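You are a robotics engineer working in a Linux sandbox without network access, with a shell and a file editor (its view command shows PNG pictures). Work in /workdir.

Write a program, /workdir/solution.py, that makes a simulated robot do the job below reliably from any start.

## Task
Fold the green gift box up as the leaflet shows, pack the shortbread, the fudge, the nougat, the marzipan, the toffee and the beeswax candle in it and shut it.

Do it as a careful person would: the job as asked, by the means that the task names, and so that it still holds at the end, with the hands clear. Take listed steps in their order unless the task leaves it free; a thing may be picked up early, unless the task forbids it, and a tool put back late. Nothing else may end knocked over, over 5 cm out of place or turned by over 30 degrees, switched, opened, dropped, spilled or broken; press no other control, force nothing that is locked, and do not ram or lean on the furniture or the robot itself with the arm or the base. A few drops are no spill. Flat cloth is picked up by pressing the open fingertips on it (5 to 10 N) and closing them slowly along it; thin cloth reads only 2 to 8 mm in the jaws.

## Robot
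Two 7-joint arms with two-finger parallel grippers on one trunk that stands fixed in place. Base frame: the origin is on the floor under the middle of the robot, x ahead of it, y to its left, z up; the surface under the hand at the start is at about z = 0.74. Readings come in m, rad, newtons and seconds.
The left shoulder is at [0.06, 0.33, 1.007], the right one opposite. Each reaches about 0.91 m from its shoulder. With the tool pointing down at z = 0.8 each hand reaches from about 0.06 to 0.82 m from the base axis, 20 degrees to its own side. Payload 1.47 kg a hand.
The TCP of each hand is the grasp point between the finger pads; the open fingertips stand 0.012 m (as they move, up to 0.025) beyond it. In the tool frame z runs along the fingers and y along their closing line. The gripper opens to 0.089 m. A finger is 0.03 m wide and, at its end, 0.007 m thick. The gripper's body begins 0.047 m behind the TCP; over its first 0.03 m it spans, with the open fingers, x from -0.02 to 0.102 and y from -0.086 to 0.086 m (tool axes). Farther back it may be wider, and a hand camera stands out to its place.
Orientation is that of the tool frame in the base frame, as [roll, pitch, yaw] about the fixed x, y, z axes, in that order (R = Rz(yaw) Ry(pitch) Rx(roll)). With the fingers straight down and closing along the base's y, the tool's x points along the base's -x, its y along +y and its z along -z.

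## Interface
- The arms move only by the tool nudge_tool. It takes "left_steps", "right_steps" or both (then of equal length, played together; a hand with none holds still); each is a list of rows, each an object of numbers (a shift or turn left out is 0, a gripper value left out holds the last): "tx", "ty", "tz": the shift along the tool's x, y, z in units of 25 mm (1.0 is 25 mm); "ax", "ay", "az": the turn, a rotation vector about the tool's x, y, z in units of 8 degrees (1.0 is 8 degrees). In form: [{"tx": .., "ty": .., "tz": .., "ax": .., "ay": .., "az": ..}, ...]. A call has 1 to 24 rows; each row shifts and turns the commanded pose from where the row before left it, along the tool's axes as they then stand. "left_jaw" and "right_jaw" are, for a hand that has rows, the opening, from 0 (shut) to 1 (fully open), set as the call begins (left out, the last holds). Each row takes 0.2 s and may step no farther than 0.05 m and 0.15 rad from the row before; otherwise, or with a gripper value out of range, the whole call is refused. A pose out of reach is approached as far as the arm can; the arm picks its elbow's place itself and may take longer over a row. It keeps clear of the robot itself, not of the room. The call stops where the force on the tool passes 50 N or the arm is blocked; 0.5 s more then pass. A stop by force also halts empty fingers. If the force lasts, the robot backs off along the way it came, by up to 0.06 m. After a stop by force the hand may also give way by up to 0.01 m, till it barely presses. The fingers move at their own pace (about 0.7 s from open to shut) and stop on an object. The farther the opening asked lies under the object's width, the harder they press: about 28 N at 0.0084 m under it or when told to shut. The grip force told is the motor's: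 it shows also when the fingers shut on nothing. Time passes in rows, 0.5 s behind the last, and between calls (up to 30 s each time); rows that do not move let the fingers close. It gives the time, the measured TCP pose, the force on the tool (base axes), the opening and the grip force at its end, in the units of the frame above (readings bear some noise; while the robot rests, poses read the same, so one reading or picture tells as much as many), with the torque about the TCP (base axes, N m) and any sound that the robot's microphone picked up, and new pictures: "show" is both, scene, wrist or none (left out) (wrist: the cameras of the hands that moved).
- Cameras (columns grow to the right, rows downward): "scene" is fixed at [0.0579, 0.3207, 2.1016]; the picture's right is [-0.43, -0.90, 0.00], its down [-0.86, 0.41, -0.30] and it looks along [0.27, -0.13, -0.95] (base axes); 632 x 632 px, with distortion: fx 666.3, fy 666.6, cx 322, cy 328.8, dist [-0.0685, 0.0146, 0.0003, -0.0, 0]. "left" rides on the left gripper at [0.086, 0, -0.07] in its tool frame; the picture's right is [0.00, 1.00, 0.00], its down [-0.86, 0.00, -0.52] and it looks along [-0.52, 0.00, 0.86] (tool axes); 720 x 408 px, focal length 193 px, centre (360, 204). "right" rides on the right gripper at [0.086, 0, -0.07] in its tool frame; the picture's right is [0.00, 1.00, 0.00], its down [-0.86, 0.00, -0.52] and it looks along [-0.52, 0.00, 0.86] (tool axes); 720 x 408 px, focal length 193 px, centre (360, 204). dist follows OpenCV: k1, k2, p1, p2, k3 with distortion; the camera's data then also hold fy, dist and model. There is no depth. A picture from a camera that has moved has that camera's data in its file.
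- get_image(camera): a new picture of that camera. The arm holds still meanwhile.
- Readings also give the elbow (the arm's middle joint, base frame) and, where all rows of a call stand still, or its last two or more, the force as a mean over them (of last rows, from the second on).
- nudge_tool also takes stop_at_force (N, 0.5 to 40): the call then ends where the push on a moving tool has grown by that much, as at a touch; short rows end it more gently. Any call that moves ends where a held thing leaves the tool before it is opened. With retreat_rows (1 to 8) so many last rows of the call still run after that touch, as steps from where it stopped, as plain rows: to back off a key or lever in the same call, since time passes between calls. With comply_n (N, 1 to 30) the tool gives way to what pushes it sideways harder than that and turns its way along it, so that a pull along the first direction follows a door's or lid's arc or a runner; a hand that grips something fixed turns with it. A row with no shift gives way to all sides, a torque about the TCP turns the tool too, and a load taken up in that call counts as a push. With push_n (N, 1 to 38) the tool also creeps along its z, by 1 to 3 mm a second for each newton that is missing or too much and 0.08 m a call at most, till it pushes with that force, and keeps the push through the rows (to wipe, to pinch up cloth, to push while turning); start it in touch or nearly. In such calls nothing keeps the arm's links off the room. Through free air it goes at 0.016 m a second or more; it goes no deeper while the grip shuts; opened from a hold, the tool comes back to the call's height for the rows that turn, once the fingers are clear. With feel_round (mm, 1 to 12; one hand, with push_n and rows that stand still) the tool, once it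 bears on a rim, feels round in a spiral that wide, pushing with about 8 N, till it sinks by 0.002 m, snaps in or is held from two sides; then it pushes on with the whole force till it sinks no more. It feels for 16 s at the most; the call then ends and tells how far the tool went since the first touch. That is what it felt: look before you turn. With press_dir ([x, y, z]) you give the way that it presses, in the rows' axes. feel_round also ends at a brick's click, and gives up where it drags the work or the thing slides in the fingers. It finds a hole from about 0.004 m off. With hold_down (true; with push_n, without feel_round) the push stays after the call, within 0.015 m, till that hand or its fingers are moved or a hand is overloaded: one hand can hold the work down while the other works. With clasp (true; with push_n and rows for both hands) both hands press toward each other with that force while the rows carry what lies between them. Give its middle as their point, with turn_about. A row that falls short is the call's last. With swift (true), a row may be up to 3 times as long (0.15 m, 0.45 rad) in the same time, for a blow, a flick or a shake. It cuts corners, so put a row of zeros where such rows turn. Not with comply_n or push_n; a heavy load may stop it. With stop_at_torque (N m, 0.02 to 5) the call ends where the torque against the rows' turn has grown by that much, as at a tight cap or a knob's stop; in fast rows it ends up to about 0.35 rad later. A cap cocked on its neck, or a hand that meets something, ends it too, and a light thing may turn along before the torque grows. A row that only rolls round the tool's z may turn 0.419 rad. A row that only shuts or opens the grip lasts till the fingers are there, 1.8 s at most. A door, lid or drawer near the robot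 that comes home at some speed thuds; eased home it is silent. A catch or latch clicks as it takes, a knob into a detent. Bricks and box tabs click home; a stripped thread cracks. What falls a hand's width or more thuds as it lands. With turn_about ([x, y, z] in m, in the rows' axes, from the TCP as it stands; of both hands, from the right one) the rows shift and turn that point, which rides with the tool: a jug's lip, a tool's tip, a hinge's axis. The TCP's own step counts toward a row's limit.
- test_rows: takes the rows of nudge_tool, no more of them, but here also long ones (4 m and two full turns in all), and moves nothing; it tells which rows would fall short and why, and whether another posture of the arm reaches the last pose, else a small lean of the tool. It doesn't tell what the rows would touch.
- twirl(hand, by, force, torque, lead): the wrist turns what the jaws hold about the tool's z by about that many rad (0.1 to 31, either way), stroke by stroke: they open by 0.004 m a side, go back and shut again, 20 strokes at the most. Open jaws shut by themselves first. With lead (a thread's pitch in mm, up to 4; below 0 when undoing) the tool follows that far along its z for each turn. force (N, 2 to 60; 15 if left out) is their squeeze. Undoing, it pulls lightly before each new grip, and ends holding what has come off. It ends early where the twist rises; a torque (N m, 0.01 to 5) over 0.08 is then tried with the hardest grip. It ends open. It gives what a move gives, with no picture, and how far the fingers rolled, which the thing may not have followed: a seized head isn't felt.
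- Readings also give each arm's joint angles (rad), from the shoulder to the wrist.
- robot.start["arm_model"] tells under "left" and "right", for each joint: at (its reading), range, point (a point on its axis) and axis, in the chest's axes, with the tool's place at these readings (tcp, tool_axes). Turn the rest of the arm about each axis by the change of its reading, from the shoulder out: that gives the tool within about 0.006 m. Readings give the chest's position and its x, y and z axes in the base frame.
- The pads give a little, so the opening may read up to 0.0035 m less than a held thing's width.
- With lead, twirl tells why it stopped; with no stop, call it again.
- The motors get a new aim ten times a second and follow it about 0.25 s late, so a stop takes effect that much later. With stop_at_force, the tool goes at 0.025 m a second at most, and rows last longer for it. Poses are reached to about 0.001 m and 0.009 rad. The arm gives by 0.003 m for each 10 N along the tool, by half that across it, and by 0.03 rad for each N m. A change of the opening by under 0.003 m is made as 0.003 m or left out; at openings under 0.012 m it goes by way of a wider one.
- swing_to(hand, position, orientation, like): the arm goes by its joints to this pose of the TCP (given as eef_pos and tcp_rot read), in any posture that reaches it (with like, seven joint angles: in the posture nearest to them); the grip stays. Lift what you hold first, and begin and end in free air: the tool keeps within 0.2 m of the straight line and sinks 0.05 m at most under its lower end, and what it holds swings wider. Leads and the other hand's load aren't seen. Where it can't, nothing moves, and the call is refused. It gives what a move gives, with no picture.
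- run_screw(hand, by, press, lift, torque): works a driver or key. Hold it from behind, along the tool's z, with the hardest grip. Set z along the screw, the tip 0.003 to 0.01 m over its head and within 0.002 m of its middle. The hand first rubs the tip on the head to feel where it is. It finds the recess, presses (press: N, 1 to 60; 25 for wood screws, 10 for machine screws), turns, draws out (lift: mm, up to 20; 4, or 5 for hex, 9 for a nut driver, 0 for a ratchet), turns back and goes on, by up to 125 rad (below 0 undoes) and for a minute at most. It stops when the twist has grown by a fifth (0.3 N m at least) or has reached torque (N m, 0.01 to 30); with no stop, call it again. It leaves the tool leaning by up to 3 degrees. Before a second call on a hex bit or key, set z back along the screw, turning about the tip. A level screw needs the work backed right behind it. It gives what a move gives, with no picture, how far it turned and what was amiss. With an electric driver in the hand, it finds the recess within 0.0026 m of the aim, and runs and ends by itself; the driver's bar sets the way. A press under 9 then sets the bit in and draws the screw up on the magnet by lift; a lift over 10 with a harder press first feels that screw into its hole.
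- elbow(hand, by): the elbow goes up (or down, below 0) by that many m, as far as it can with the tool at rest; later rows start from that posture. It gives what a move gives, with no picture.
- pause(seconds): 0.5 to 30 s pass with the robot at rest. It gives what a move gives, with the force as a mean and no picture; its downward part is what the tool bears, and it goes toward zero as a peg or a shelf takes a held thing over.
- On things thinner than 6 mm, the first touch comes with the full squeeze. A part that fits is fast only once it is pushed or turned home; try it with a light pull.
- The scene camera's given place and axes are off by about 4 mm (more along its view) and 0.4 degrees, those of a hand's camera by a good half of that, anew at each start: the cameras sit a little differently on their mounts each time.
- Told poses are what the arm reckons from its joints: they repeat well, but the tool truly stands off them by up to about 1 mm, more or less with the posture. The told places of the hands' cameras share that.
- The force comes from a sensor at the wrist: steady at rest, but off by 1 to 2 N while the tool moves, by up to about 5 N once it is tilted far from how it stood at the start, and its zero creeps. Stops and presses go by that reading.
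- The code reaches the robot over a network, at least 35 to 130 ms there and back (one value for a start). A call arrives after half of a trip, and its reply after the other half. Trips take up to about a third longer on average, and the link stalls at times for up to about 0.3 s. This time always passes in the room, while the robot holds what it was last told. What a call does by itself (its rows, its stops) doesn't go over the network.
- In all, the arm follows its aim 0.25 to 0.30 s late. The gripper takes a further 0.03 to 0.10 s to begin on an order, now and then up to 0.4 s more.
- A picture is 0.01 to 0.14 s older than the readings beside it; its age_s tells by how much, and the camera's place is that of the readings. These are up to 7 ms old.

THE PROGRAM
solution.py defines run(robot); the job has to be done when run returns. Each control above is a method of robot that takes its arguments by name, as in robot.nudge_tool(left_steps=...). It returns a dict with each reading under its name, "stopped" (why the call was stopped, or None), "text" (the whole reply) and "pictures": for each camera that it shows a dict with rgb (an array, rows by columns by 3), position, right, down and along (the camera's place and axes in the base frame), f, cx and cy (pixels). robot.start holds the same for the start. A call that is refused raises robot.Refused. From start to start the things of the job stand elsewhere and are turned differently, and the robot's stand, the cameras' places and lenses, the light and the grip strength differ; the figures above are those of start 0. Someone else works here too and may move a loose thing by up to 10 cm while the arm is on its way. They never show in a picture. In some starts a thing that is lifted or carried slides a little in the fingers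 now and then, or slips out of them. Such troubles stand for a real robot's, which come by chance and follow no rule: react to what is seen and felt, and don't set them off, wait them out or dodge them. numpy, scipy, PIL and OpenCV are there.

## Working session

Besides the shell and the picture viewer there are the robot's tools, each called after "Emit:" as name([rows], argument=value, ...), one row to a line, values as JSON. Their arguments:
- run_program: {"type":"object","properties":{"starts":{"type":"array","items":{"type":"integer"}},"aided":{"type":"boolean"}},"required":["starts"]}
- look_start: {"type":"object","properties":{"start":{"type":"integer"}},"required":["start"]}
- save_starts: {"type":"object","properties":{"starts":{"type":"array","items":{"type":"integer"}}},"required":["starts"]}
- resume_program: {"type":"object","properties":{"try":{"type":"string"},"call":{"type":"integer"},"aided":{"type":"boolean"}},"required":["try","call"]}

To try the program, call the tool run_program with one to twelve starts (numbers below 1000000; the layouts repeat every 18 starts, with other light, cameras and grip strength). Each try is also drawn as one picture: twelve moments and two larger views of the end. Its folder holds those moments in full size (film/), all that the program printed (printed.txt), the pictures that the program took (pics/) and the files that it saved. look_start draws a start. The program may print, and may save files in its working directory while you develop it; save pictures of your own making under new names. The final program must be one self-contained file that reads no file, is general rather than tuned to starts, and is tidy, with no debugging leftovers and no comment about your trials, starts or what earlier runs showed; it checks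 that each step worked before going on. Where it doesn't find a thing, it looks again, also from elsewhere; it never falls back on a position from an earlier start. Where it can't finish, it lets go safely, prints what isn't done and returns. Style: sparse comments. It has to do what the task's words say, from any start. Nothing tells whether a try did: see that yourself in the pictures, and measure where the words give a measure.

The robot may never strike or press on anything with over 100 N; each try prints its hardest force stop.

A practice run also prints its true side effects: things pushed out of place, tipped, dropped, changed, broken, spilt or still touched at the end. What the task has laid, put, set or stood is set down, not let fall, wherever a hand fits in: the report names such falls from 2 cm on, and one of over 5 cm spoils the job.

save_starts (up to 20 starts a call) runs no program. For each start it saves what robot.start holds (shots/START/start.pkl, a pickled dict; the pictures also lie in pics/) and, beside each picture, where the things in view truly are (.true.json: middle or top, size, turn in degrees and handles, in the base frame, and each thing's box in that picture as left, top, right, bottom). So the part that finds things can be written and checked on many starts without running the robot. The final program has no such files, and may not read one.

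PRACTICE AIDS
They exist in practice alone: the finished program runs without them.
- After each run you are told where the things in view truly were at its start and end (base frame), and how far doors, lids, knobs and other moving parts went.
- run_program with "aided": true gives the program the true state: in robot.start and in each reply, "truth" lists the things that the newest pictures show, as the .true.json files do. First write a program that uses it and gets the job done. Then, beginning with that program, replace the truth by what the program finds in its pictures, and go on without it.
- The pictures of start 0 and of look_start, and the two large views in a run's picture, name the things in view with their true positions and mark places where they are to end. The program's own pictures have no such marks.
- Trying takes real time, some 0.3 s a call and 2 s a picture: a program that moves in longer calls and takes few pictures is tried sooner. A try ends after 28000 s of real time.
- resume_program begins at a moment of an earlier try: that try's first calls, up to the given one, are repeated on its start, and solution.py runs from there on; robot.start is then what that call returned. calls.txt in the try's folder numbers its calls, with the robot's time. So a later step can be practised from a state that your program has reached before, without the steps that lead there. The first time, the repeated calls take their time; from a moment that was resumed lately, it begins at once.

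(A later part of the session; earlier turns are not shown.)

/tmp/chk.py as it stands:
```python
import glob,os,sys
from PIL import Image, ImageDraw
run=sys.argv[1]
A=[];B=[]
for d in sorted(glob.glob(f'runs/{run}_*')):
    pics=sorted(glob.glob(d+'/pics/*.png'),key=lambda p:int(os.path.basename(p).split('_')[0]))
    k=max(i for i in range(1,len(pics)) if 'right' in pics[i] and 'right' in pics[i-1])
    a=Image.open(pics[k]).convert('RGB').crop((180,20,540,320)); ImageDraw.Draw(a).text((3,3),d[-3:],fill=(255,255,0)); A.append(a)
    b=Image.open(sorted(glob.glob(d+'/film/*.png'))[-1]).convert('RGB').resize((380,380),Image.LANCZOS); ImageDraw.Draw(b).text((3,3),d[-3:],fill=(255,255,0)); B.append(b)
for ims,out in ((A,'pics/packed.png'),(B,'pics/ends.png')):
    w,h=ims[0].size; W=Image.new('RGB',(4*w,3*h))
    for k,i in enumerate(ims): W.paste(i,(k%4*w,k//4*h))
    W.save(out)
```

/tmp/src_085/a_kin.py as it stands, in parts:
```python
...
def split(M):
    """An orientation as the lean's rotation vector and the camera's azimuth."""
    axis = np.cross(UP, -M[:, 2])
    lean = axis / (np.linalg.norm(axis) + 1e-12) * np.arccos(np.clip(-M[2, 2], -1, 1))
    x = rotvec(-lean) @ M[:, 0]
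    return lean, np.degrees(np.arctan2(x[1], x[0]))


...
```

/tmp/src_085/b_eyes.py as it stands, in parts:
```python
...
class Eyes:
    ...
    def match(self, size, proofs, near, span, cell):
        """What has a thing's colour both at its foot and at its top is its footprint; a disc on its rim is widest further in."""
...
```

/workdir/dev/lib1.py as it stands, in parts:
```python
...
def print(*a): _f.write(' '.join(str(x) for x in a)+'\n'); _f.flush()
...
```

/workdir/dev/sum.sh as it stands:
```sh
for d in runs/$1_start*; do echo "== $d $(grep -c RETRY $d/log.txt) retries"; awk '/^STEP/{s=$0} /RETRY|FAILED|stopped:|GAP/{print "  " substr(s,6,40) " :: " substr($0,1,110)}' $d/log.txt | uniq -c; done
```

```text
truly, at the start (base frame, m): green gift box middle [0.477, 0.224, 0.741], turned 16.0 degrees; shortbread middle [0.45, -0.14, 0.75], turned -149.0 degrees; green gift box inside top [0.477, 0.225, 0.743], turned 16.0 degrees; fudge middle [0.403, -0.004, 0.75], turned -49.0 degrees; nougat middle [0.49, -0.02, 0.75], turned -113.0 degrees; marzipan middle [0.298, -0.092, 0.749], turned 99.0 degrees; toffee middle [0.531, -0.13, 0.749], turned 142.0 degrees; beeswax candle middle [0.369, -0.086, 0.75], turned -67.0 degrees; orange flat plug middle [0.473, -0.264, 0.745], turned -95.0 degrees; green gift box left side middle [0.362, 0.19, 0.741], turned to -0.0 degrees (shut 90.0, open 0.0); orange charging lead middle [0.373, -0.279, 0.742]; green gift box left back ear middle [0.334, 0.286, 0.741], turned to 0.0 degrees (shut 90.0, open 0.0); orange round plug middle [0.47, -0.31, 0.746], turned -95.0 degrees; green gift box back wall middle [0.449, 0.32, 0.741], turned to -0.0 degrees (shut 90.0, open 0.0); green gift box left front ear middle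 [0.391, 0.091, 0.741], turned to -0.0 degrees (shut 90.0, open 0.0); green gift box front wall middle [0.506, 0.127, 0.741], turned to -0.0 degrees (shut 90.0, open 0.0)
truly, at the end (base frame, m): orange charging lead middle [0.373, -0.279, 0.742]; orange flat plug middle [0.473, -0.264, 0.745], turned -95.0 degrees; orange round plug middle [0.47, -0.31, 0.746], turned -95.0 degrees; red charging lead middle [0.365, -0.379, 0.742]; red flat plug middle [0.465, -0.363, 0.745], turned -95.0 degrees; red round plug middle [0.462, -0.409, 0.746], turned -95.0 degrees; yellow flat plug middle [0.457, -0.463, 0.745], turned -95.0 degrees; green gift box wall top middle [0.461, 0.053, 0.79], turned to 87.8 degrees (shut 90.0, open 0.0); green gift box front wall middle [0.461, 0.049, 0.766], turned to 89.4 degrees (shut 90.0, open 0.0); green gift box inner wall middle [0.46, 0.056, 0.766], turned to 91.4 degrees (shut 90.0, open 0.0); green gift box lid flap middle [0.46, 0.061, 0.771], turned to 87.3 degrees (shut 90.0, open 0.0); green gift box back wall middle [0.443, 0.203, 0.766], turned to 87.3 degrees (shut 90.0, open 0.0); green gift box right front ear middle [0.528, 0.061, 0.766], turned to 89.6 degrees (shut 90.0, open 0.0); green gift box right back ear middle [0.513, 0.207, 0.766], turned to 89.4 degrees (shut 90.0, open 0.0); green gift box left side middle [0.356, 0.114, 0.766], turned to 89.2 degrees (shut 90.0, open 0.0); green gift box left lid wing middle [0.361, 0.119, 0.772], turned to 91.6 degrees (shut 90.0, open 0.0)
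truly, parts that move: green gift box left side turns from 90 (shut) to 0 (open) degrees: -0 at the start, -0 to 159.3 on the way, 89.2 at the end; green gift box left back ear turns from 90 (shut) to 0 (open) degrees: 0 at the start, -73.1 to 172 on the way, 89.4 at the end; green gift box back wall turns from 90 (shut) to 0 (open) degrees: -0 at the start, -0.1 to 90.5 on the way, 87.3 at the end; green gift box left front ear turns from 90 (shut) to 0 (open) degrees: -0 at the start, -73.1 to 159.7 on the way, 89.6 at the end; green gift box front wall turns from 90 (shut) to 0 (open) degrees: -0 at the start, -0 to 90.7 on the way, 89.4 at the end; green gift box lid turns from 90 (shut) to 0 (open) degrees: 0 at the start, -0.2 to 92.3 on the way, 92.2 at the end; green gift box right back ear turns from 90 (shut) to 0 (open) degrees: 0 at the start, -66.9 to 172 on the way, 89.4 at the end; green gift box right lid wing turns from 90 (shut) to 0 (open) degrees: 0 at the start, 0 to 166.3 on the way, 93.2 at the end

start 331: the program ran to its end; ended at 779 s after 474 calls; force stops 0; side effects: none; picture: runs/086_start331/film.png
truly, at the start (base frame, m): green gift box middle [0.354, 0.166, 0.741], turned -2.0 degrees; shortbread middle [0.314, -0.097, 0.75], turned -147.0 degrees; green gift box inside top [0.354, 0.167, 0.743], turned -2.0 degrees; fudge middle [0.464, -0.114, 0.75], turned -67.0 degrees; nougat middle [0.28, -0.19, 0.75], turned -99.0 degrees; marzipan middle [0.386, -0.088, 0.749], turned 73.0 degrees; toffee middle [0.544, -0.119, 0.749], turned 79.0 degrees; beeswax candle middle [0.385, -0.18, 0.75], turned -57.0 degrees; orange flat plug middle [0.457, -0.288, 0.745], turned -86.0 degrees; green gift box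 right side middle [0.474, 0.162, 0.741], turned to 0.0 degrees (shut 90.0, open 0.0); green gift box right front ear middle [0.471, 0.06, 0.741], turned to -0.0 degrees (shut 90.0, open 0.0); orange round plug middle [0.46, -0.334, 0.746], turned -86.0 degrees; green gift box front wall middle [0.351, 0.065, 0.741], turned to -0.0 degrees (shut 90.0, open 0.0); orange charging lead middle [0.359, -0.317, 0.742]; green gift box wall top middle [0.35, 0.038, 0.741], turned to -0.0 degrees (shut 90.0, open 0.0); green gift box right back ear middle [0.477, 0.262, 0.741], turned to 0.0 degrees (shut 90.0, open 0.0)
truly, at the end (base frame, m): green gift box middle [0.421, 0.054, 0.741], turned 9.0 degrees; orange charging lead middle [0.359, -0.317, 0.742]; orange flat plug middle [0.457, -0.288, 0.745], turned -86.0 degrees; orange round plug middle [0.46, -0.334, 0.746], turned -86.0 degrees; red charging lead middle [0.366, -0.417, 0.742]; red flat plug middle [0.463, -0.387, 0.745], turned -86.0 degrees; green gift box wall top middle [0.432, -0.019, 0.79], turned to 87.1 degrees (shut 90.0, open 0.0); red round plug middle [0.466, -0.433, 0.746], turned -86.0 degrees; green gift box front wall middle [0.433, -0.022, 0.766], turned to 89.4 degrees (shut 90.0, open 0.0); green gift box inner wall middle [0.432, -0.015, 0.766], turned to 92.1 degrees (shut 90.0, open 0.0); green gift box lid flap middle [0.431, -0.011, 0.771], turned to 87.4 degrees (shut 90.0, open 0.0); yellow flat plug middle [0.469, -0.487, 0.745], turned -86.0 degrees; green gift box right front ear middle [0.499, -0.008, 0.766], turned to 89.6 degrees (shut 90.0, open 0.0); green gift box left side middle [0.325, 0.038, 0.766], turned to 89.2 degrees (shut 90.0, open 0.0); green gift box left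 lid wing middle [0.33, 0.043, 0.772], turned to 92.3 degrees (shut 90.0, open 0.0); green gift box lid middle [0.42, 0.061, 0.79], turned to 92.1 degrees (shut 90.0, open 0.0)
truly, parts that move: green gift box right side turns from 90 (shut) to 0 (open) degrees: 0 at the start, 0 to 158 on the way, 89.2 at the end; green gift box right front ear turns from 90 (shut) to 0 (open) degrees: -0 at the start, -68.9 to 154.7 on the way, 89.6 at the end; green gift box front wall turns from 90 (shut) to 0 (open) degrees: -0 at the start, -0 to 90.6 on the way, 89.4 at the end; green gift box wall top turns from 90 (shut) to 0 (open) degrees: -0 at the start, -0 to 87.8 on the way, 87.1 at the end; green gift box right back ear turns from 90 (shut) to 0 (open) degrees: 0 at the start, -68.8 to 172 on the way, 89.4 at the end; green gift box right lid wing turns from 90 (shut) to 0 (open) degrees: 0 at the start, 0 to 167 on the way, 92.7 at the end; green gift box lid turns from 90 (shut) to 0 (open) degrees: 0 at the start, -0.1 to 92.1 on the way, 92.1 at the end; green gift box back wall turns from 90 (shut) to 0 (open) degrees: -0 at the start, -0.1 to 90.5 on the way, 87.3 at the end

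start 332: the program ran to its end; ended at 834 s after 501 calls; force stops 1, the hardest at 50 N; side effects: none; picture: runs/086_start332/film.png
truly, at the start (base frame, m): green gift box middle [0.426, 0.052, 0.741], turned 3.0 degrees; shortbread middle [0.489, -0.342, 0.75], turned 96.0 degrees; green gift box inside top [0.426, 0.054, 0.743], turned 3.0 degrees; fudge middle [0.3, -0.162, 0.75], turned -94.0 degrees; nougat middle [0.543, -0.184, 0.75], turned 91.0 degrees; marzipan middle [0.46, -0.255, 0.749], turned -175.0 degrees; toffee middle [0.328, -0.364, 0.749], turned 43.0 degrees; beeswax candle middle [0.39, -0.208, 0.75], turned 15.0 degrees; orange flat plug middle [0.465, -0.444, 0.745], turned -94.0 degrees; orange round plug middle [0.462, -0.49, 0.746], turned -94.0 degrees; red flat plug middle [0.458, -0.544, 0.745], turned -94.0 degrees; green gift box front wall middle [0.432, -0.049, 0.741], turned to -0.0 degrees (shut 90.0, open 0.0); green gift box wall top middle [0.433, -0.076, 0.741], turned to -0.0 degrees (shut 90.0, open 0.0); orange charging lead middle [0.365, -0.46, 0.742]; green gift box right side middle [0.547, 0.059, 0.741], turned to 0.0 degrees (shut 90.0, open 0.0); green gift box right front ear middle [0.552, -0.044, 0.741], turned to -0.0 degrees (shut 90.0, open 0.0)
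truly, at the end (base frame, m): green gift box middle [0.449, 0.035, 0.741], turned 5.0 degrees; green gift box wall top middle [0.455, -0.038, 0.79], turned to 87.3 degrees (shut 90.0, open 0.0); green gift box front wall middle [0.456, -0.042, 0.766], turned to 89.4 degrees (shut 90.0, open 0.0); orange charging lead middle [0.365, -0.46, 0.742]; green gift box inner wall middle [0.455, -0.035, 0.766], turned to 91.8 degrees (shut 90.0, open 0.0); green gift box lid flap middle [0.455, -0.03, 0.771], turned to 87.4 degrees (shut 90.0, open 0.0); orange flat plug middle [0.465, -0.444, 0.745], turned -94.0 degrees; green gift box right front ear middle [0.523, -0.032, 0.766], turned to 89.6 degrees (shut 90.0, open 0.0); orange round plug middle [0.462, -0.49, 0.746], turned -94.0 degrees; green gift box left side middle [0.352, 0.026, 0.766], turned to 89.1 degrees (shut 90.0, open 0.0); green gift box left lid wing middle [0.358, 0.03, 0.772], turned to 93.5 degrees (shut 90.0, open 0.0); green gift box lid middle [0.448, 0.042, 0.79], turned to 92.1 degrees (shut 90.0, open 0.0); red flat plug middle [0.458, -0.544, 0.745], turned -94.0 degrees; red charging lead middle [0.358, -0.56, 0.742]; brushroll leaflet middle [0.712, -0.299, 0.873], turned 86.0 degrees; green gift box right lid wing middle [0.539, 0.047, 0.772], turned to 93.8 degrees (shut 90.0, open 0.0)
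truly, parts that move: green gift box front wall turns from 90 (shut) to 0 (open) degrees: -0 at the start, -0 to 91 on the way, 89.4 at the end; green gift box wall top turns from 90 (shut) to 0 (open) degrees: -0 at the start, -0 to 88 on the way, 87.3 at the end; green gift box right side turns from 90 (shut) to 0 (open) degrees: 0 at the start, 0 to 152.3 on the way, 89.1 at the end; green gift box right front ear turns from 90 (shut) to 0 (open) degrees: -0 at the start, -49.1 to 157.3 on the way, 89.6 at the end; green gift box lid flap turns from 90 (shut) to 0 (open) degrees: 0 at the start, 0 to 102.6 on the way, 87.4 at the end; green gift box lid turns from 90 (shut) to 0 (open) degrees: 0 at the start, -0.3 to 92.1 on the way, 92.1 at the end; green gift box right lid wing turns from 90 (shut) to 0 (open) degrees: 0 at the start, 0 to 168.7 on the way, 93.8 at the end; green gift box inner wall turns from 90 (shut) to 0 (open) degrees: 0 at the start, -0.8 to 129.1 on the way, 91.8 at the end

start 333: the program ran to its end; ended at 827 s after 493 calls; force stops 0; side effects: none; picture: runs/086_start333/film.png
truly, at the start (base frame, m): green gift box middle [0.57, 0.235, 0.741], turned 6.0 degrees; shortbread middle [0.588, -0.188, 0.75], turned -5.0 degrees; green gift box inside top [0.57, 0.236, 0.743], turned 6.0 degrees; fudge middle [0.45, -0.014, 0.75], turned -43.0 degrees; nougat middle [0.521, -0.112, 0.75], turned 136.0 degrees; marzipan middle [0.621, -0.093, 0.749], turned 174.0 degrees; toffee middle [0.572, -0.027, 0.749], turned -64.0 degrees; beeswax candle middle [0.679, -0.169, 0.75], turned 61.0 degrees; green gift box left side middle [0.45, 0.223, 0.741], turned to -0.0 degrees (shut 90.0, open 0.0); orange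 charging lead middle [0.487, -0.314, 0.742]; green gift box left front ear middle [0.461, 0.121, 0.741], turned to -0.0 degrees (shut 90.0, open 0.0); green gift box left back ear middle [0.441, 0.322, 0.741], turned to 0.0 degrees (shut 90.0, open 0.0); orange flat plug middle [0.586, -0.292, 0.745], turned -91.0 degrees; green gift box front wall middle [0.58, 0.134, 0.741], turned to -0.0 degrees (shut 90.0, open 0.0); orange round plug middle [0.586, -0.338, 0.746], turned -91.0 degrees; green gift box back wall middle [0.56, 0.335, 0.741], turned to -0.0 degrees (shut 90.0, open 0.0)
truly, at the end (base frame, m): green gift box middle [0.491, 0.134, 0.741], turned 6.0 degrees; orange charging lead middle [0.487, -0.314, 0.742]; red charging lead middle [0.486, -0.414, 0.742]; orange flat plug middle [0.586, -0.292, 0.745], turned -91.0 degrees; orange round plug middle [0.586, -0.338, 0.746], turned -91.0 degrees; red flat plug middle [0.585, -0.392, 0.745], turned -91.0 degrees; red round plug middle [0.585, -0.438, 0.746], turned -91.0 degrees; green gift box wall top middle [0.499, 0.061, 0.79], turned to 87.6 degrees (shut 90.0, open 0.0); green gift box left back ear middle [0.414, 0.2, 0.766], turned to 89.4 degrees (shut 90.0, open 0.0); green gift box front wall middle [0.499, 0.058, 0.766], turned to 89.4 degrees (shut 90.0, open 0.0); green gift box back wall middle [0.483, 0.212, 0.766], turned to 87.3 degrees (shut 90.0, open 0.0); yellow flat plug middle [0.585, -0.492, 0.745], turned -91.0 degrees; green gift box inner wall middle [0.498, 0.065, 0.766], turned to 91.6 degrees (shut 90.0, open 0.0); green gift box lid flap middle [0.498, 0.07, 0.771], turned to 87.3 degrees (shut 90.0, open 0.0); green gift box right back ear middle [0.553, 0.215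, 0.766], turned to 89.4 degrees (shut 90.0, open 0.0); green gift box left side middle [0.395, 0.125, 0.766], turned to 89.1 degrees (shut 90.0, open 0.0)
truly, parts that move: green gift box left side turns from 90 (shut) to 0 (open) degrees: -0 at the start, -0 to 159.3 on the way, 89.1 at the end; green gift box left front ear turns from 90 (shut) to 0 (open) degrees: -0 at the start, -73.3 to 158.7 on the way, 89.6 at the end; green gift box left back ear turns from 90 (shut) to 0 (open) degrees: 0 at the start, -73.2 to 172 on the way, 89.4 at the end; green gift box front wall turns from 90 (shut) to 0 (open) degrees: -0 at the start, -0 to 90.9 on the way, 89.4 at the end; green gift box back wall turns from 90 (shut) to 0 (open) degrees: -0 at the start, -0.1 to 90.5 on the way, 87.3 at the end; green gift box wall top turns from 90 (shut) to 0 (open) degrees: -0 at the start, -0 to 88.5 on the way, 87.6 at the end; green gift box left lid wing turns from 90 (shut) to 0 (open) degrees: 0 at the start, -1.4 to 169 on the way, 95 at the end; green gift box lid turns from 90 (shut) to 0 (open) degrees: 0 at the start, -0.1 to 92.2 on the way, 92.2 at the end

start 334: the program ran to its end; ended at 772 s after 466 calls; force stops 0; side effects: none; picture: runs/086_start334/film.png
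truly, at the start (base frame, m): green gift box middle [0.367, 0.178, 0.741], turned -4.0 degrees; shortbread middle [0.367, -0.261, 0.75], turned 132.0 degrees; green gift box inside top [0.368, 0.18, 0.743], turned -4.0 degrees; fudge middle [0.27, -0.115, 0.75], turned 99.0 degrees; nougat middle [0.416, -0.073, 0.75], turned -156.0 degrees; marzipan middle [0.339, -0.072, 0.749], turned -76.0 degrees; toffee middle [0.464, -0.201, 0.749], turned 78.0 degrees; beeswax candle middle [0.246, -0.261, 0.75], turned -135.0 degrees; green gift box right front ear middle [0.48, 0.067, 0.741], turned to -0.0 degrees (shut 90.0, open 0.0); green gift box right side middle [0.488, 0.169, 0.741], turned to 0.0 degrees (shut 90.0, open 0.0); green gift box front wall middle [0.36, 0.077, 0.741], turned to -0.0 degrees (shut 90.0, open 0.0); green gift box wall top middle [0.358, 0.05, 0.741], turned to -0.0 degrees (shut 90.0, open 0.0); green gift box inner wall middle [0.357, 0.023, 0.741], turned to 0.0 degrees (shut 90.0, open 0.0); green gift box right back ear middle [0.495, 0.269, 0.741], turned to 0.0 degrees (shut 90.0, open 0.0); gift box leaflet middle [0.658, 0.259, 0.873], turned -86.0 degrees; green gift box back wall middle [0.375, 0.279, 0.741], turned to -0.0 degrees (shut 90.0, open 0.0)
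truly, at the end (base frame, m): orange flat plug middle [0.412, -0.351, 0.745], turned -91.0 degrees; orange charging lead middle [0.313, -0.373, 0.742]; orange round plug middle [0.412, -0.397, 0.746], turned -91.0 degrees; red flat plug middle [0.411, -0.451, 0.745], turned -91.0 degrees; green gift box wall top middle [0.416, -0.006, 0.79], turned to 87.3 degrees (shut 90.0, open 0.0); red charging lead middle [0.311, -0.473, 0.742]; green gift box front wall middle [0.417, -0.009, 0.766], turned to 89.4 degrees (shut 90.0, open 0.0); green gift box inner wall middle [0.416, -0.002, 0.766], turned to 91.8 degrees (shut 90.0, open 0.0); green gift box lid flap middle [0.415, 0.002, 0.771], turned to 87.4 degrees (shut 90.0, open 0.0); red round plug middle [0.41, -0.497, 0.746], turned -91.0 degrees; brushroll leaflet middle [0.65, -0.192, 0.873], turned 89.0 degrees; green gift box right front ear middle [0.483, 0.004, 0.766], turned to 89.6 degrees (shut 90.0, open 0.0); green gift box left side middle [0.31, 0.053, 0.766], turned to 89.1 degrees (shut 90.0, open 0.0); green gift box left lid wing middle [0.315, 0.057, 0.772], turned to 93.1 degrees (shut 90.0, open 0.0); green gift box lid middle [0.405, 0.074, 0.79], turned to 92.1 degrees (shut 90.0, open 0.0); yellow flat plug middle [0.409, -0.551, 0.745], turned -91.0 degrees
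truly, parts that move: green gift box right front ear turns from 90 (shut) to 0 (open) degrees: -0 at the start, -71.6 to 158.1 on the way, 89.6 at the end; green gift box right side turns from 90 (shut) to 0 (open) degrees: 0 at the start, 0 to 158.8 on the way, 89.2 at the end; green gift box front wall turns from 90 (shut) to 0 (open) degrees: -0 at the start, -0 to 90.7 on the way, 89.4 at the end; green gift box wall top turns from 90 (shut) to 0 (open) degrees: -0 at the start, -0 to 88.5 on the way, 87.3 at the end; green gift box inner wall turns from 90 (shut) to 0 (open) degrees: 0 at the start, 0 to 126.9 on the way, 91.8 at the end; green gift box right back ear turns from 90 (shut) to 0 (open) degrees: 0 at the start, -71.5 to 172 on the way, 89.4 at the end; green gift box back wall turns from 90 (shut) to 0 (open) degrees: -0 at the start, -0.1 to 90.5 on the way, 87.3 at the end; green gift box right lid wing turns from 90 (shut) to 0 (open) degrees: 0 at the start, 0 to 167.5 on the way, 94.3 at the end

start 335: the program ran to its end; ended at 785 s after 475 calls; force stops 0; side effects: none; picture: runs/086_start335/film.png
truly, at the start (base frame, m): green gift box middle [0.569, 0.21, 0.741], turned 34.0 degrees; shortbread middle [0.523, -0.231, 0.75], turned 151.0 degrees; green gift box inside top [0.568, 0.211, 0.743], turned 34.0 degrees; fudge middle [0.487, -0.125, 0.75], turned 158.0 degrees; nougat middle [0.412, -0.136, 0.75], turned 113.0 degrees; marzipan middle [0.487, -0.019, 0.749], turned -14.0 degrees; toffee middle [0.637, -0.226, 0.749], turned -133.0 degrees; beeswax candle middle [0.617, -0.061, 0.75], turned 61.0 degrees; green gift box left side middle [0.469, 0.143, 0.741], turned to -0.0 degrees (shut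 90.0, open 0.0); green gift box left back ear middle [0.414, 0.227, 0.741], turned to 0.0 degrees (shut 90.0, open 0.0); orange charging lead middle [0.46, -0.331, 0.742]; orange flat plug middle [0.56, -0.316, 0.745], turned -95.0 degrees; green gift box left front ear middle [0.525, 0.058, 0.741], turned to -0.0 degrees (shut 90.0, open 0.0); orange round plug middle [0.557, -0.362, 0.746], turned -95.0 degrees; green gift box back wall middle [0.514, 0.294, 0.741], turned to -0.0 degrees (shut 90.0, open 0.0); green gift box left lid wing middle [0.367, 0.315, 0.741], turned to 0.0 degrees (shut 90.0, open 0.0)
truly, at the end (base frame, m): green gift box middle [0.518, 0.121, 0.741], turned 9.0 degrees; orange charging lead middle [0.46, -0.331, 0.742]; red charging lead middle [0.452, -0.431, 0.742]; orange flat plug middle [0.56, -0.316, 0.745], turned -95.0 degrees; orange round plug middle [0.557, -0.362, 0.746], turned -95.0 degrees; red flat plug middle [0.552, -0.416, 0.745], turned -95.0 degrees; red round plug middle [0.549, -0.462, 0.746], turned -95.0 degrees; green gift box wall top middle [0.53, 0.048, 0.79], turned to 86.4 degrees (shut 90.0, open 0.0); yellow flat plug middle [0.544, -0.516, 0.745], turned -95.0 degrees; green gift box front wall middle [0.53, 0.045, 0.766], turned to 89.4 degrees (shut 90.0, open 0.0); green gift box inner wall middle [0.529, 0.052, 0.766], turned to 92.8 degrees (shut 90.0, open 0.0); green gift box lid flap middle [0.528, 0.057, 0.771], turned to 87.5 degrees (shut 90.0, open 0.0); green gift box left side middle [0.422, 0.105, 0.766], turned to 89.1 degrees (shut 90.0, open 0.0); green gift box back wall middle [0.505, 0.198, 0.766], turned to 87.3 degrees (shut 90.0, open 0.0); green gift box left lid wing middle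 [0.427, 0.11, 0.772], turned to 93.5 degrees (shut 90.0, open 0.0); green gift box right back ear middle [0.574, 0.205, 0.766], turned to 89.4 degrees (shut 90.0, open 0.0)
truly, parts that move: green gift box left side turns from 90 (shut) to 0 (open) degrees: -0 at the start, -0 to 159.4 on the way, 89.1 at the end; green gift box left back ear turns from 90 (shut) to 0 (open) degrees: 0 at the start, -73.6 to 171.8 on the way, 89.4 at the end; green gift box left front ear turns from 90 (shut) to 0 (open) degrees: -0 at the start, -73.6 to 156.5 on the way, 89.6 at the end; green gift box back wall turns from 90 (shut) to 0 (open) degrees: -0 at the start, -0.1 to 90.5 on the way, 87.3 at the end; green gift box left lid wing turns from 90 (shut) to 0 (open) degrees: 0 at the start, -2 to 168.1 on the way, 93.5 at the end; green gift box lid turns from 90 (shut) to 0 (open) degrees: -0 at the start, -0.4 to 92 on the way, 92 at the end; green gift box lid flap turns from 90 (shut) to 0 (open) degrees: -0 at the start, -0 to 103.6 on the way, 87.5 at the end; green gift box right lid wing turns from 90 (shut) to 0 (open) degrees: 0 at the start, 0 to 167.3 on the way, 92.9 at the end
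```

```bash
cd /workdir; sh dev/sum.sh 086 | cut -c1-150; cat runs/086*/printed.txt; python /tmp/chk.py 086; python - <<'E'
import glob,re
import numpy as np
for d in sorted(glob.glob('runs/086_start*')):
    L=open(d+'/log.txt').read().split('\n')
    out=[]
    for l in L:
        m=re.match(r'#\d+ (L|press \S+) t=\S+ l p=\[(.*?)\] F=\[(.*?)\]',l)
        if m:
            p=np.array(m[2].split(),float);F=np.array(m[3].split(),float)
            if m[1]=='L': out.append(f'L({p[0]:.0f},{p[1]:.0f},{p[2]:.0f}|{F[0]:.0f},{F[1]:.0f},{F[2]:.0f})')
            else:
                if out and out[-1][0]=='P': out.pop()
                out.append(f'P{m[1][-2:]}({p[0]:.0f},{p[1]:.0f},{p[2]:.0f}|{F[0]:.0f},{F[1]:.0f},{F[2]:.0f})')
        elif 'click' in l: out.append('c'*l.count('click'))
        elif 'passed its limit' in l and out and out[-1][0] in 'LPc': out.append('STOP')
        elif l.startswith('STEP') and out and out[-1]!='/': out.append('/')
    print(d[5:],' '.join(out))
E
```

```text
== runs/086_start324 2 retries
      1   locking the front wall () ::    stopped: stopped in row 7 (left hand): the force on the tool passed its limit at 50 N (the readings are fro
      1   locking the front wall () ::    GAP 0.007
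      1   locking the front wall () ::    stopped: stopped in row 2 (right hand): the held thing left the tool; the commanded pose is now the measure
      1   packing the fudge ('fudge',) ::    stopped: stopped in row 9 (right hand): the force on the tool changed by as much as was asked; the comman
      1   packing the nougat ('nougat',) :: RETRY None
      1   shutting the lid () :: RETRY the box has moved or sprung open
      1   shutting the lid () ::    stopped: stopped in row 13 (left hand): the held thing left the tool; the commanded pose is now the measure
== runs/086_start325 0 retries
      1   locking the front wall () ::    stopped: stopped in row 3 (right hand): the held thing left the tool; the commanded pose is now the measure
      1   packing the toffee ('toffee',) ::    stopped: stopped in row 9 (right hand): the force on the tool changed by as much as was asked; the comm
      1   shutting the lid () ::    stopped: stopped in row 3 (left hand): the held thing left the tool; the commanded pose is now the measured
== runs/086_start326 0 retries
      1   locking the front wall () ::    stopped: stopped in row 7 (right hand): the held thing left the tool; the commanded pose is now the measure
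      1   locking the front wall () ::    stopped: stopped in row 4 (right hand): the held thing left the tool; the commanded pose is now the measure
      1   shutting the lid () ::    stopped: stopped in row 5 (left hand): the held thing left the tool; the commanded pose is now the measured
== runs/086_start327 1 retries
      1   packing the nougat ('nougat',) :: RETRY None
== runs/086_start328 0 retries
== runs/086_start329 1 retries
      1   folding the near side ('near side',) :: RETRY None
      1   locking the front wall () ::    stopped: stopped in row 6 (left hand): the force on the tool passed its limit at 50 N (the readings are fro
      1   locking the front wall () ::    stopped: stopped in row 2 (right hand): the held thing left the tool; the commanded pose is now the measure
== runs/086_start330 0 retries
      1   packing the marzipan ('marzipan',) ::    stopped: stopped in row 8 (right hand): the force on the tool passed its limit at 50 N (the reading
== runs/086_start331 0 retries
      1   shutting the lid () ::    stopped: stopped in row 5 (left hand): the held thing left the tool; the commanded pose is now the measured
== runs/086_start332 2 retries
      1   folding the far side ('far side',) ::    stopped: stopped in row 4 (right hand): the force on the tool passed its limit at 50 N (the reading
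      1   packing the shortbread ('shortbread',) :: RETRY None
      1   packing the shortbread ('shortbread',) ::    stopped: stopped in row 8 (right hand): the held thing left the tool; the commanded pose is now
      1   packing the shortbread ('shortbread',) :: RETRY None
== runs/086_start333 1 retries
      1   folding the tuck ('tuck',) :: RETRY the box has moved or sprung open
      1   packing the nougat ('nougat',) ::    stopped: stopped in row 9 (right hand): the force on the tool changed by as much as was asked; the comm
== runs/086_start334 0 retries
      1   packing the shortbread ('shortbread',) ::    stopped: stopped in row 9 (right hand): the force on the tool changed by as much as was asked; 
      1   packing the beeswax candle ('beeswax can ::    stopped: stopped in row 9 (right hand): the force on the tool changed by as much as was asked
== runs/086_start335 0 retries
      1   locking the front wall () ::    stopped: stopped in row 2 (right hand): the held thing left the tool; the commanded pose is now the measure
      1   packing the toffee ('toffee',) ::    stopped: stopped in row 9 (right hand): the force on the tool changed by as much as was asked; the comm
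086_start324 P15(82,-71,52|-11,0,37) L(82,-71,52|-10,1,36) cc L(82,-70,51|-9,1,34) L(83,-70,51|-8,1,33) /
086_start325 P18(81,-74,52|-9,-1,35) L(82,-74,52|-9,-1,35) cc L(82,-74,51|-8,-0,33) L(82,-74,51|-7,-1,32) /
086_start326 P12(80,-74,52|-9,-0,32) L(80,-74,52|-9,-0,32) cc L(81,-73,51|-8,-0,30) L(81,-73,51|-7,-1,29) /
086_start327 P18(81,-74,49|-11,-0,35) L(82,-73,48|-10,0,35) L(82,-73,48|-9,-0,34) L(83,-73,48|-8,-0,33) L(83,-73,48|-8,-0,32) cc L(83,-73,48|-8,-0,33) L(83,-73,48|-7,-0,32) /
086_start328 P12(82,-73,52|-11,1,32) L(83,-72,52|-9,2,32) cc L(84,-72,51|-7,2,28) L(84,-72,51|-6,2,28) /
086_start329 P18(82,-72,52|-10,-0,34) L(83,-72,52|-8,0,34) cc L(83,-71,51|-6,-0,31) L(83,-71,51|-6,-0,32) /
086_start330 P18(83,-73,52|-11,-1,36) L(84,-73,52|-10,-2,34) cc L(84,-73,51|-9,-1,33) L(84,-73,51|-8,-1,32) /
086_start331 P15(82,-74,51|-11,0,33) L(82,-74,51|-10,0,32) cc L(83,-74,50|-8,-1,30) L(83,-74,51|-8,-0,30) /
086_start332 P18(81,-72,52|-8,2,34) L(82,-71,52|-7,3,33) cc L(82,-71,51|-7,3,32) L(82,-71,51|-6,2,31) /
086_start333 P21(82,-73,49|-10,0,33) L(83,-73,48|-9,-0,32) L(83,-73,48|-7,-1,30) L(83,-73,48|-7,-1,30) cc L(84,-73,48|-6,-1,29) L(84,-73,48|-6,-2,29) /
086_start334 P15(82,-74,52|-11,-1,35) L(82,-74,52|-10,-1,34) cc L(82,-73,51|-9,-0,32) L(83,-73,51|-8,-1,32) /
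086_start335 P21(82,-72,48|-9,0,30) L(83,-72,48|-8,-0,29) L(83,-71,48|-6,-2,28) L(83,-71,48|-5,-1,28) L(83,-72,48|-5,-2,28) cc L(84,-72,48|-5,-1,28) L(84,-72,48|-6,-1,28) /
```

View /workdir/pics/packed.png

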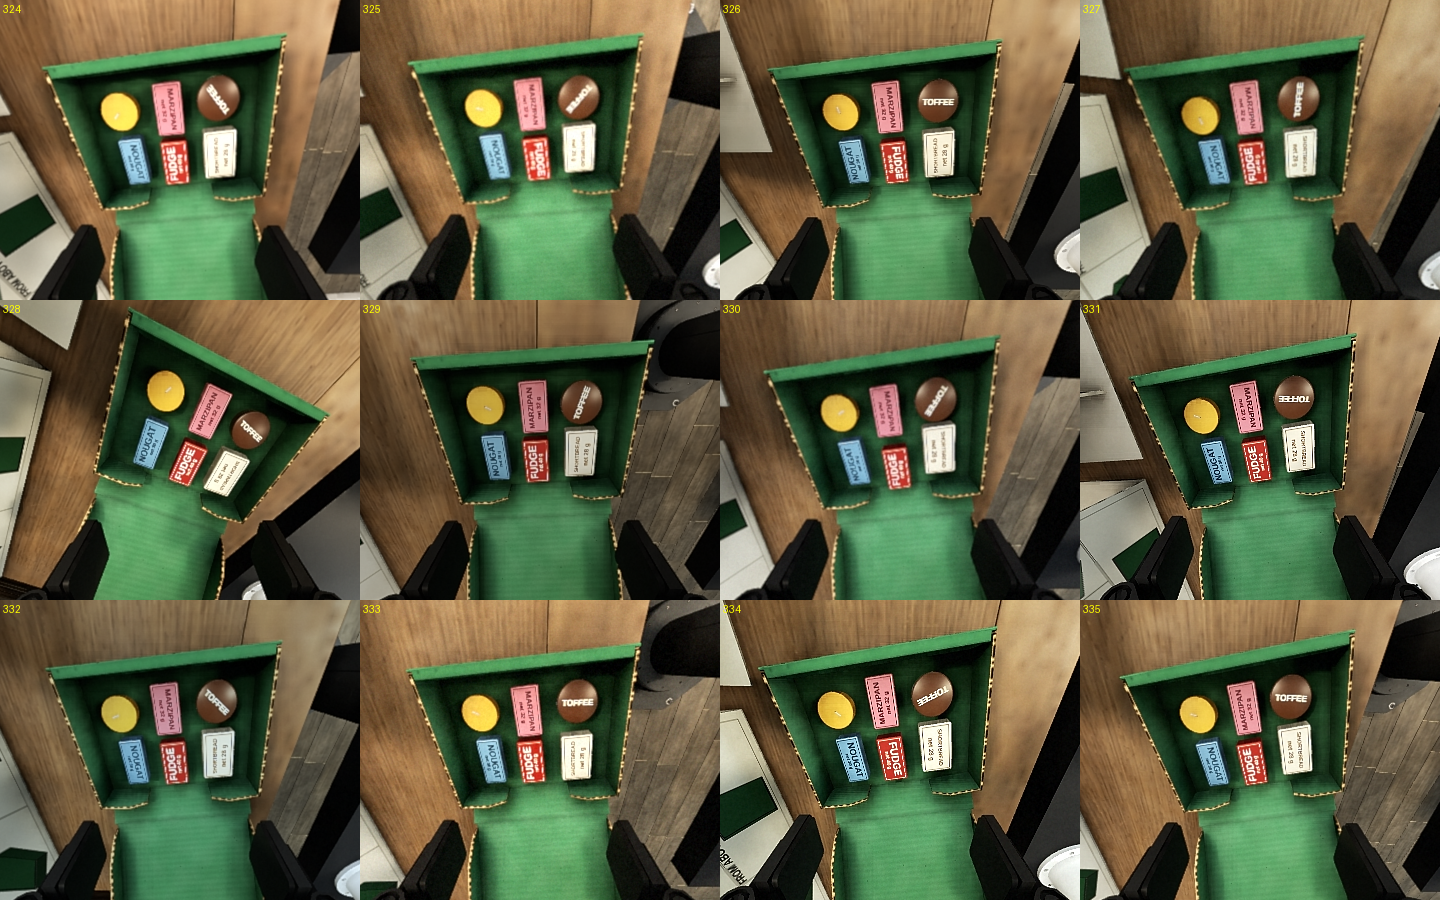

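```bash
cd /workdir && cat > /tmp/latch.py <<'E'
import glob,re,sys
import numpy as np
for d in sorted(sum((glob.glob(f'runs/{a}_start*') for a in sys.argv[1:]),[])):
    try: L=open(d+'/log.txt').read().split('\n')
    except: continue
    out=[];arr=''
    for l in L:
        if l.startswith('arrange left'): arr=l.split()[5]+' '+l.split()[-1]
        if l.startswith('rise left'): out.append('rise %.1f'%(1000*float(l.split()[-1])))
        m=re.match(r'#\d+ (L|press \S+) t=\S+ l p=\[(.*?)\] F=\[(.*?)\]',l)
        if m:
            p=np.array(m[2].split(),float);F=np.array(m[3].split(),float)
            if m[1]=='L': out.append(f'L({p[1]:.1f},{p[2]:.1f}|{F[2]:.0f})')
            else:
                if m[1].endswith('003'): out.append(arr+f' v{p[1]:.1f}')
                out.append(f'{p[2]:.1f}|{F[2]:.0f}')
        elif 'click' in l: out.append('c'*l.count('click'))
        elif 'passed its limit' in l and out and out[-1][0] in 'LPc': out.append('STOP')
    print(d[5:],' '.join(out))
E
python /tmp/latch.py 070 081 085 086
```

```text
070_start212 rise -0.0 0.07 -50.0 v-71.0 51.8|11 51.1|20 50.0|26 49.9|32 L(-70.1,49.7|31) cc L(-69.7,48.0|27) L(-69.7,48.0|27)
070_start213 rise 0.1 0.07 -50.0 v-71.7 51.6|9 51.4|15 50.0|22 49.9|25 49.8|30 49.6|36 L(-71.0,49.2|34) cc L(-71.0,48.3|32) L(-70.9,48.0|32)
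070_start214 rise 0.1 0.00 10.0 v-70.8 53.3|11 52.6|18 41.7|8 41.6|13 41.4|17 41.0|21 L(-65.2,40.9|20) cc L(-64.8,39.9|18) L(-64.8,39.9|19)
070_start215 rise 0.3 0.00 10.0 v-71.5 53.8|16 51.7|21 50.9|27 50.8|34 L(-69.0,50.5|33) cc L(-68.6,48.8|30) L(-68.3,48.3|28)
070_start216 rise 0.3 0.07 -50.0 v-70.8 51.2|8 50.8|18 49.8|26 49.5|31 49.5|37 L(-69.4,49.2|34) cc L(-68.8,48.0|31) L(-68.7,47.8|31)
070_start217 rise -0.0 0.05 10.0 v-71.7 53.9|13 53.1|22 52.2|27 52.1|32 L(-70.6,51.9|32) cc L(-69.9,51.0|29) L(-70.0,50.9|29)
070_start218 rise 0.1 0.00 10.0 v-72.0 53.8|17 52.7|24 51.8|32 L(-70.2,51.8|30) cc L(-70.0,51.0|28) L(-69.9,50.9|27)
070_start219 rise 0.1 0.00 10.0 v-71.7 54.2|13 52.9|21 51.4|25 51.3|30 51.2|36 L(-69.4,50.7|35) cc L(-68.5,48.4|30) STOP L(-63.1,39.1|13)
070_start220 rise 0.2 0.10 30.0 v-71.5 53.6|15 52.9|24 52.3|33 L(-70.2,52.0|32) cc L(-70.2,50.9|29) L(-69.9,50.8|29)
070_start221 rise 0.3 0.07 -50.0 v-70.5 51.8|10 51.4|16 50.2|21 50.0|26 50.0|31 L(-69.6,49.7|31) cc L(-68.9,48.1|27) L(-68.7,47.7|26)
070_start222 rise 0.1 0.07 -50.0 v-71.0 51.9|10 51.0|18 49.6|24 49.2|28 49.2|33 L(-70.2,49.3|33) cc L(-69.7,48.2|30) L(-69.6,48.2|30)
070_start223 rise -0.1 0.00 10.0 v-71.6 54.0|15 53.1|24 52.2|31 52.1|36 L(-69.9,52.0|35) cc L(-69.6,51.0|33) L(-69.6,50.9|32)
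081_start224 rise -0.1 0.05 10.0 v-71.6 53.7|13 53.2|19 50.8|24 50.6|29 50.5|33 L(-68.7,50.2|32) cc L(-68.4,48.9|29) L(-68.2,48.5|30)
081_start225 rise 0.2 0.05 10.0 v-71.7 54.2|12 53.7|19 51.3|20 50.8|26 50.7|29 50.7|34 L(-68.5,50.2|34) cc L(-68.0,48.3|30) L(-67.5,47.7|29)
081_start226 rise -0.0 0.00 10.0 v-71.2 53.6|12 53.3|22 51.9|27 51.8|34 L(-69.9,51.7|33) cc L(-69.5,50.6|31) L(-69.5,50.5|30)
081_start227 rise 0.3 0.00 10.0 v-71.9 53.7|10 53.5|18 52.7|24 52.2|26 52.1|31 L(-70.7,51.7|30) cc L(-70.2,50.9|29) L(-70.1,50.9|28)
081_start228 rise 0.1 0.07 -50.0 v-71.8 51.7|8 51.4|15 50.1|21 49.6|25 49.6|30 49.4|36 L(-71.3,49.1|35) cc L(-71.4,48.3|33) L(-71.1,48.2|33)
081_start229 rise -0.1 0.07 -50.0 v-72.4 51.6|9 50.7|18 49.8|24 49.6|30 49.5|37 L(-71.2,49.0|34) cc L(-71.4,48.3|32) L(-70.9,48.2|32)
081_start230 rise 0.2 0.07 -50.0 v-71.9 51.0|9 50.5|17 49.7|24 49.4|29 49.3|34 L(-71.1,48.9|33) cc L(-71.3,48.1|31) L(-71.1,48.1|30)
081_start232 rise 0.1 0.00 10.0 v-71.7 53.8|11 53.5|20 52.7|24 52.0|28 51.9|32 L(-70.1,51.8|32) cc L(-69.7,50.8|29) L(-69.6,50.7|28)
081_start234 rise -0.2 0.00 10.0 v-71.3 53.7|14 51.3|18 50.8|26 0.00 10.0 v-71.5 52.9|12 52.2|20 52.1|28 52.0|34 L(-70.6,51.8|33) cc L(-69.9,50.6|31) L(-70.1,50.4|30)
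081_start236 rise -0.4 0.07 -50.0 v-71.7 51.8|10 50.4|20 49.5|26 49.3|33 L(-71.0,49.1|32) cc L(-71.3,48.3|30) L(-71.2,48.2|30)
081_start250 rise 0.1 0.07 -50.0 v-70.9 51.8|10 50.9|18 50.2|21 49.7|26 49.5|31 49.4|36 L(-69.3,49.4|34) cc L(-69.1,47.9|32) L(-68.7,47.5|31) STOP
081_start254 rise 0.1 0.07 -50.0 v-71.0 51.4|10 50.1|19 49.7|25 49.5|32 L(-70.5,49.2|31) cc L(-70.2,48.4|29) L(-70.3,48.3|28)
085_start228 rise -0.0 0.05 10.0 v-71.7 54.0|13 53.5|21 51.4|23 51.1|27 51.0|32 L(-68.6,50.4|32) cc L(-68.2,49.0|28) L(-68.1,48.8|28)
085_start309 rise 0.1 0.07 -50.0 v-71.9 51.7|10 50.9|19 49.3|25 49.2|29 49.2|36 L(-70.7,48.8|35) cc L(-70.4,47.9|32) L(-70.5,47.6|31)
085_start318 rise 0.1 0.00 10.0 v-70.4 53.3|12 52.8|18 51.7|22 51.2|27 51.2|31 51.1|36 L(-69.0,50.6|34) cc STOP L(-61.9,38.9|16) L(-62.4,38.9|15)
086_start324 rise 0.3 0.05 10.0 v-73.6 54.2|15 52.2|23 52.1|31 52.0|37 L(-70.8,51.8|36) cc L(-70.5,51.0|34) L(-70.3,50.7|33)
086_start325 rise -0.0 0.05 10.0 v-75.4 53.5|12 53.0|20 52.1|25 52.0|30 51.9|35 L(-74.3,51.7|35) cc L(-74.0,51.0|33) L(-74.0,50.9|32)
086_start326 rise -0.0 0.05 10.0 v-74.4 53.6|14 52.6|24 51.8|32 L(-73.6,51.6|32) cc L(-73.3,50.9|30) L(-73.3,50.7|29)
086_start327 rise 0.2 0.07 -50.0 v-74.3 51.0|8 50.3|18 49.4|24 49.0|29 48.6|35 L(-73.4,48.5|35) L(-73.3,47.8|34) L(-73.4,47.8|33) L(-73.3,47.9|32) cc L(-73.2,47.9|33) L(-73.2,47.8|32)
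086_start328 rise 0.3 0.00 10.0 v-74.4 53.9|16 52.6|25 52.1|32 L(-72.0,51.8|32) cc L(-71.8,50.9|28) L(-71.9,50.9|28)
086_start329 rise 0.1 0.05 10.0 v-73.5 54.6|12 54.2|19 52.5|24 52.5|29 52.5|34 L(-71.5,52.3|34) cc L(-71.2,51.2|31) L(-71.2,51.1|32)
086_start330 rise 0.2 0.00 10.0 v-74.1 53.5|11 53.0|21 52.0|26 51.6|30 51.7|36 L(-73.2,51.5|34) cc L(-73.1,51.0|33) L(-72.9,50.8|32) STOP
086_start331 rise 0.4 0.00 10.0 v-74.8 52.8|12 52.5|21 52.0|27 51.4|33 L(-73.8,51.3|32) cc L(-74.3,50.5|30) L(-73.9,50.6|30)
086_start332 rise 0.4 0.05 10.0 v-73.5 54.5|12 54.1|20 52.6|25 52.3|28 52.2|34 L(-71.4,52.0|33) cc L(-71.2,51.1|32) L(-71.1,51.0|31)
086_start333 rise -0.0 0.07 -50.0 v-74.1 51.0|7 50.6|14 49.7|18 49.2|23 48.8|28 48.6|33 L(-73.1,48.3|32) L(-73.1,47.8|30) L(-73.1,47.8|30) cc L(-73.0,47.8|29) L(-73.1,47.8|29)
086_start334 rise 0.1 0.00 10.0 v-74.6 53.7|13 53.0|22 51.9|29 51.9|35 L(-73.7,51.7|34) cc L(-73.4,51.2|32) L(-73.1,50.9|32)
086_start335 rise -0.0 0.07 -50.0 v-72.8 50.7|7 50.3|13 49.3|18 49.0|23 48.2|25 48.0|30 L(-71.6,47.9|29) L(-71.4,47.8|28) L(-71.2,47.8|28) L(-71.6,47.8|28) cc L(-71.5,47.8|28) L(-71.7,47.8|28)
```

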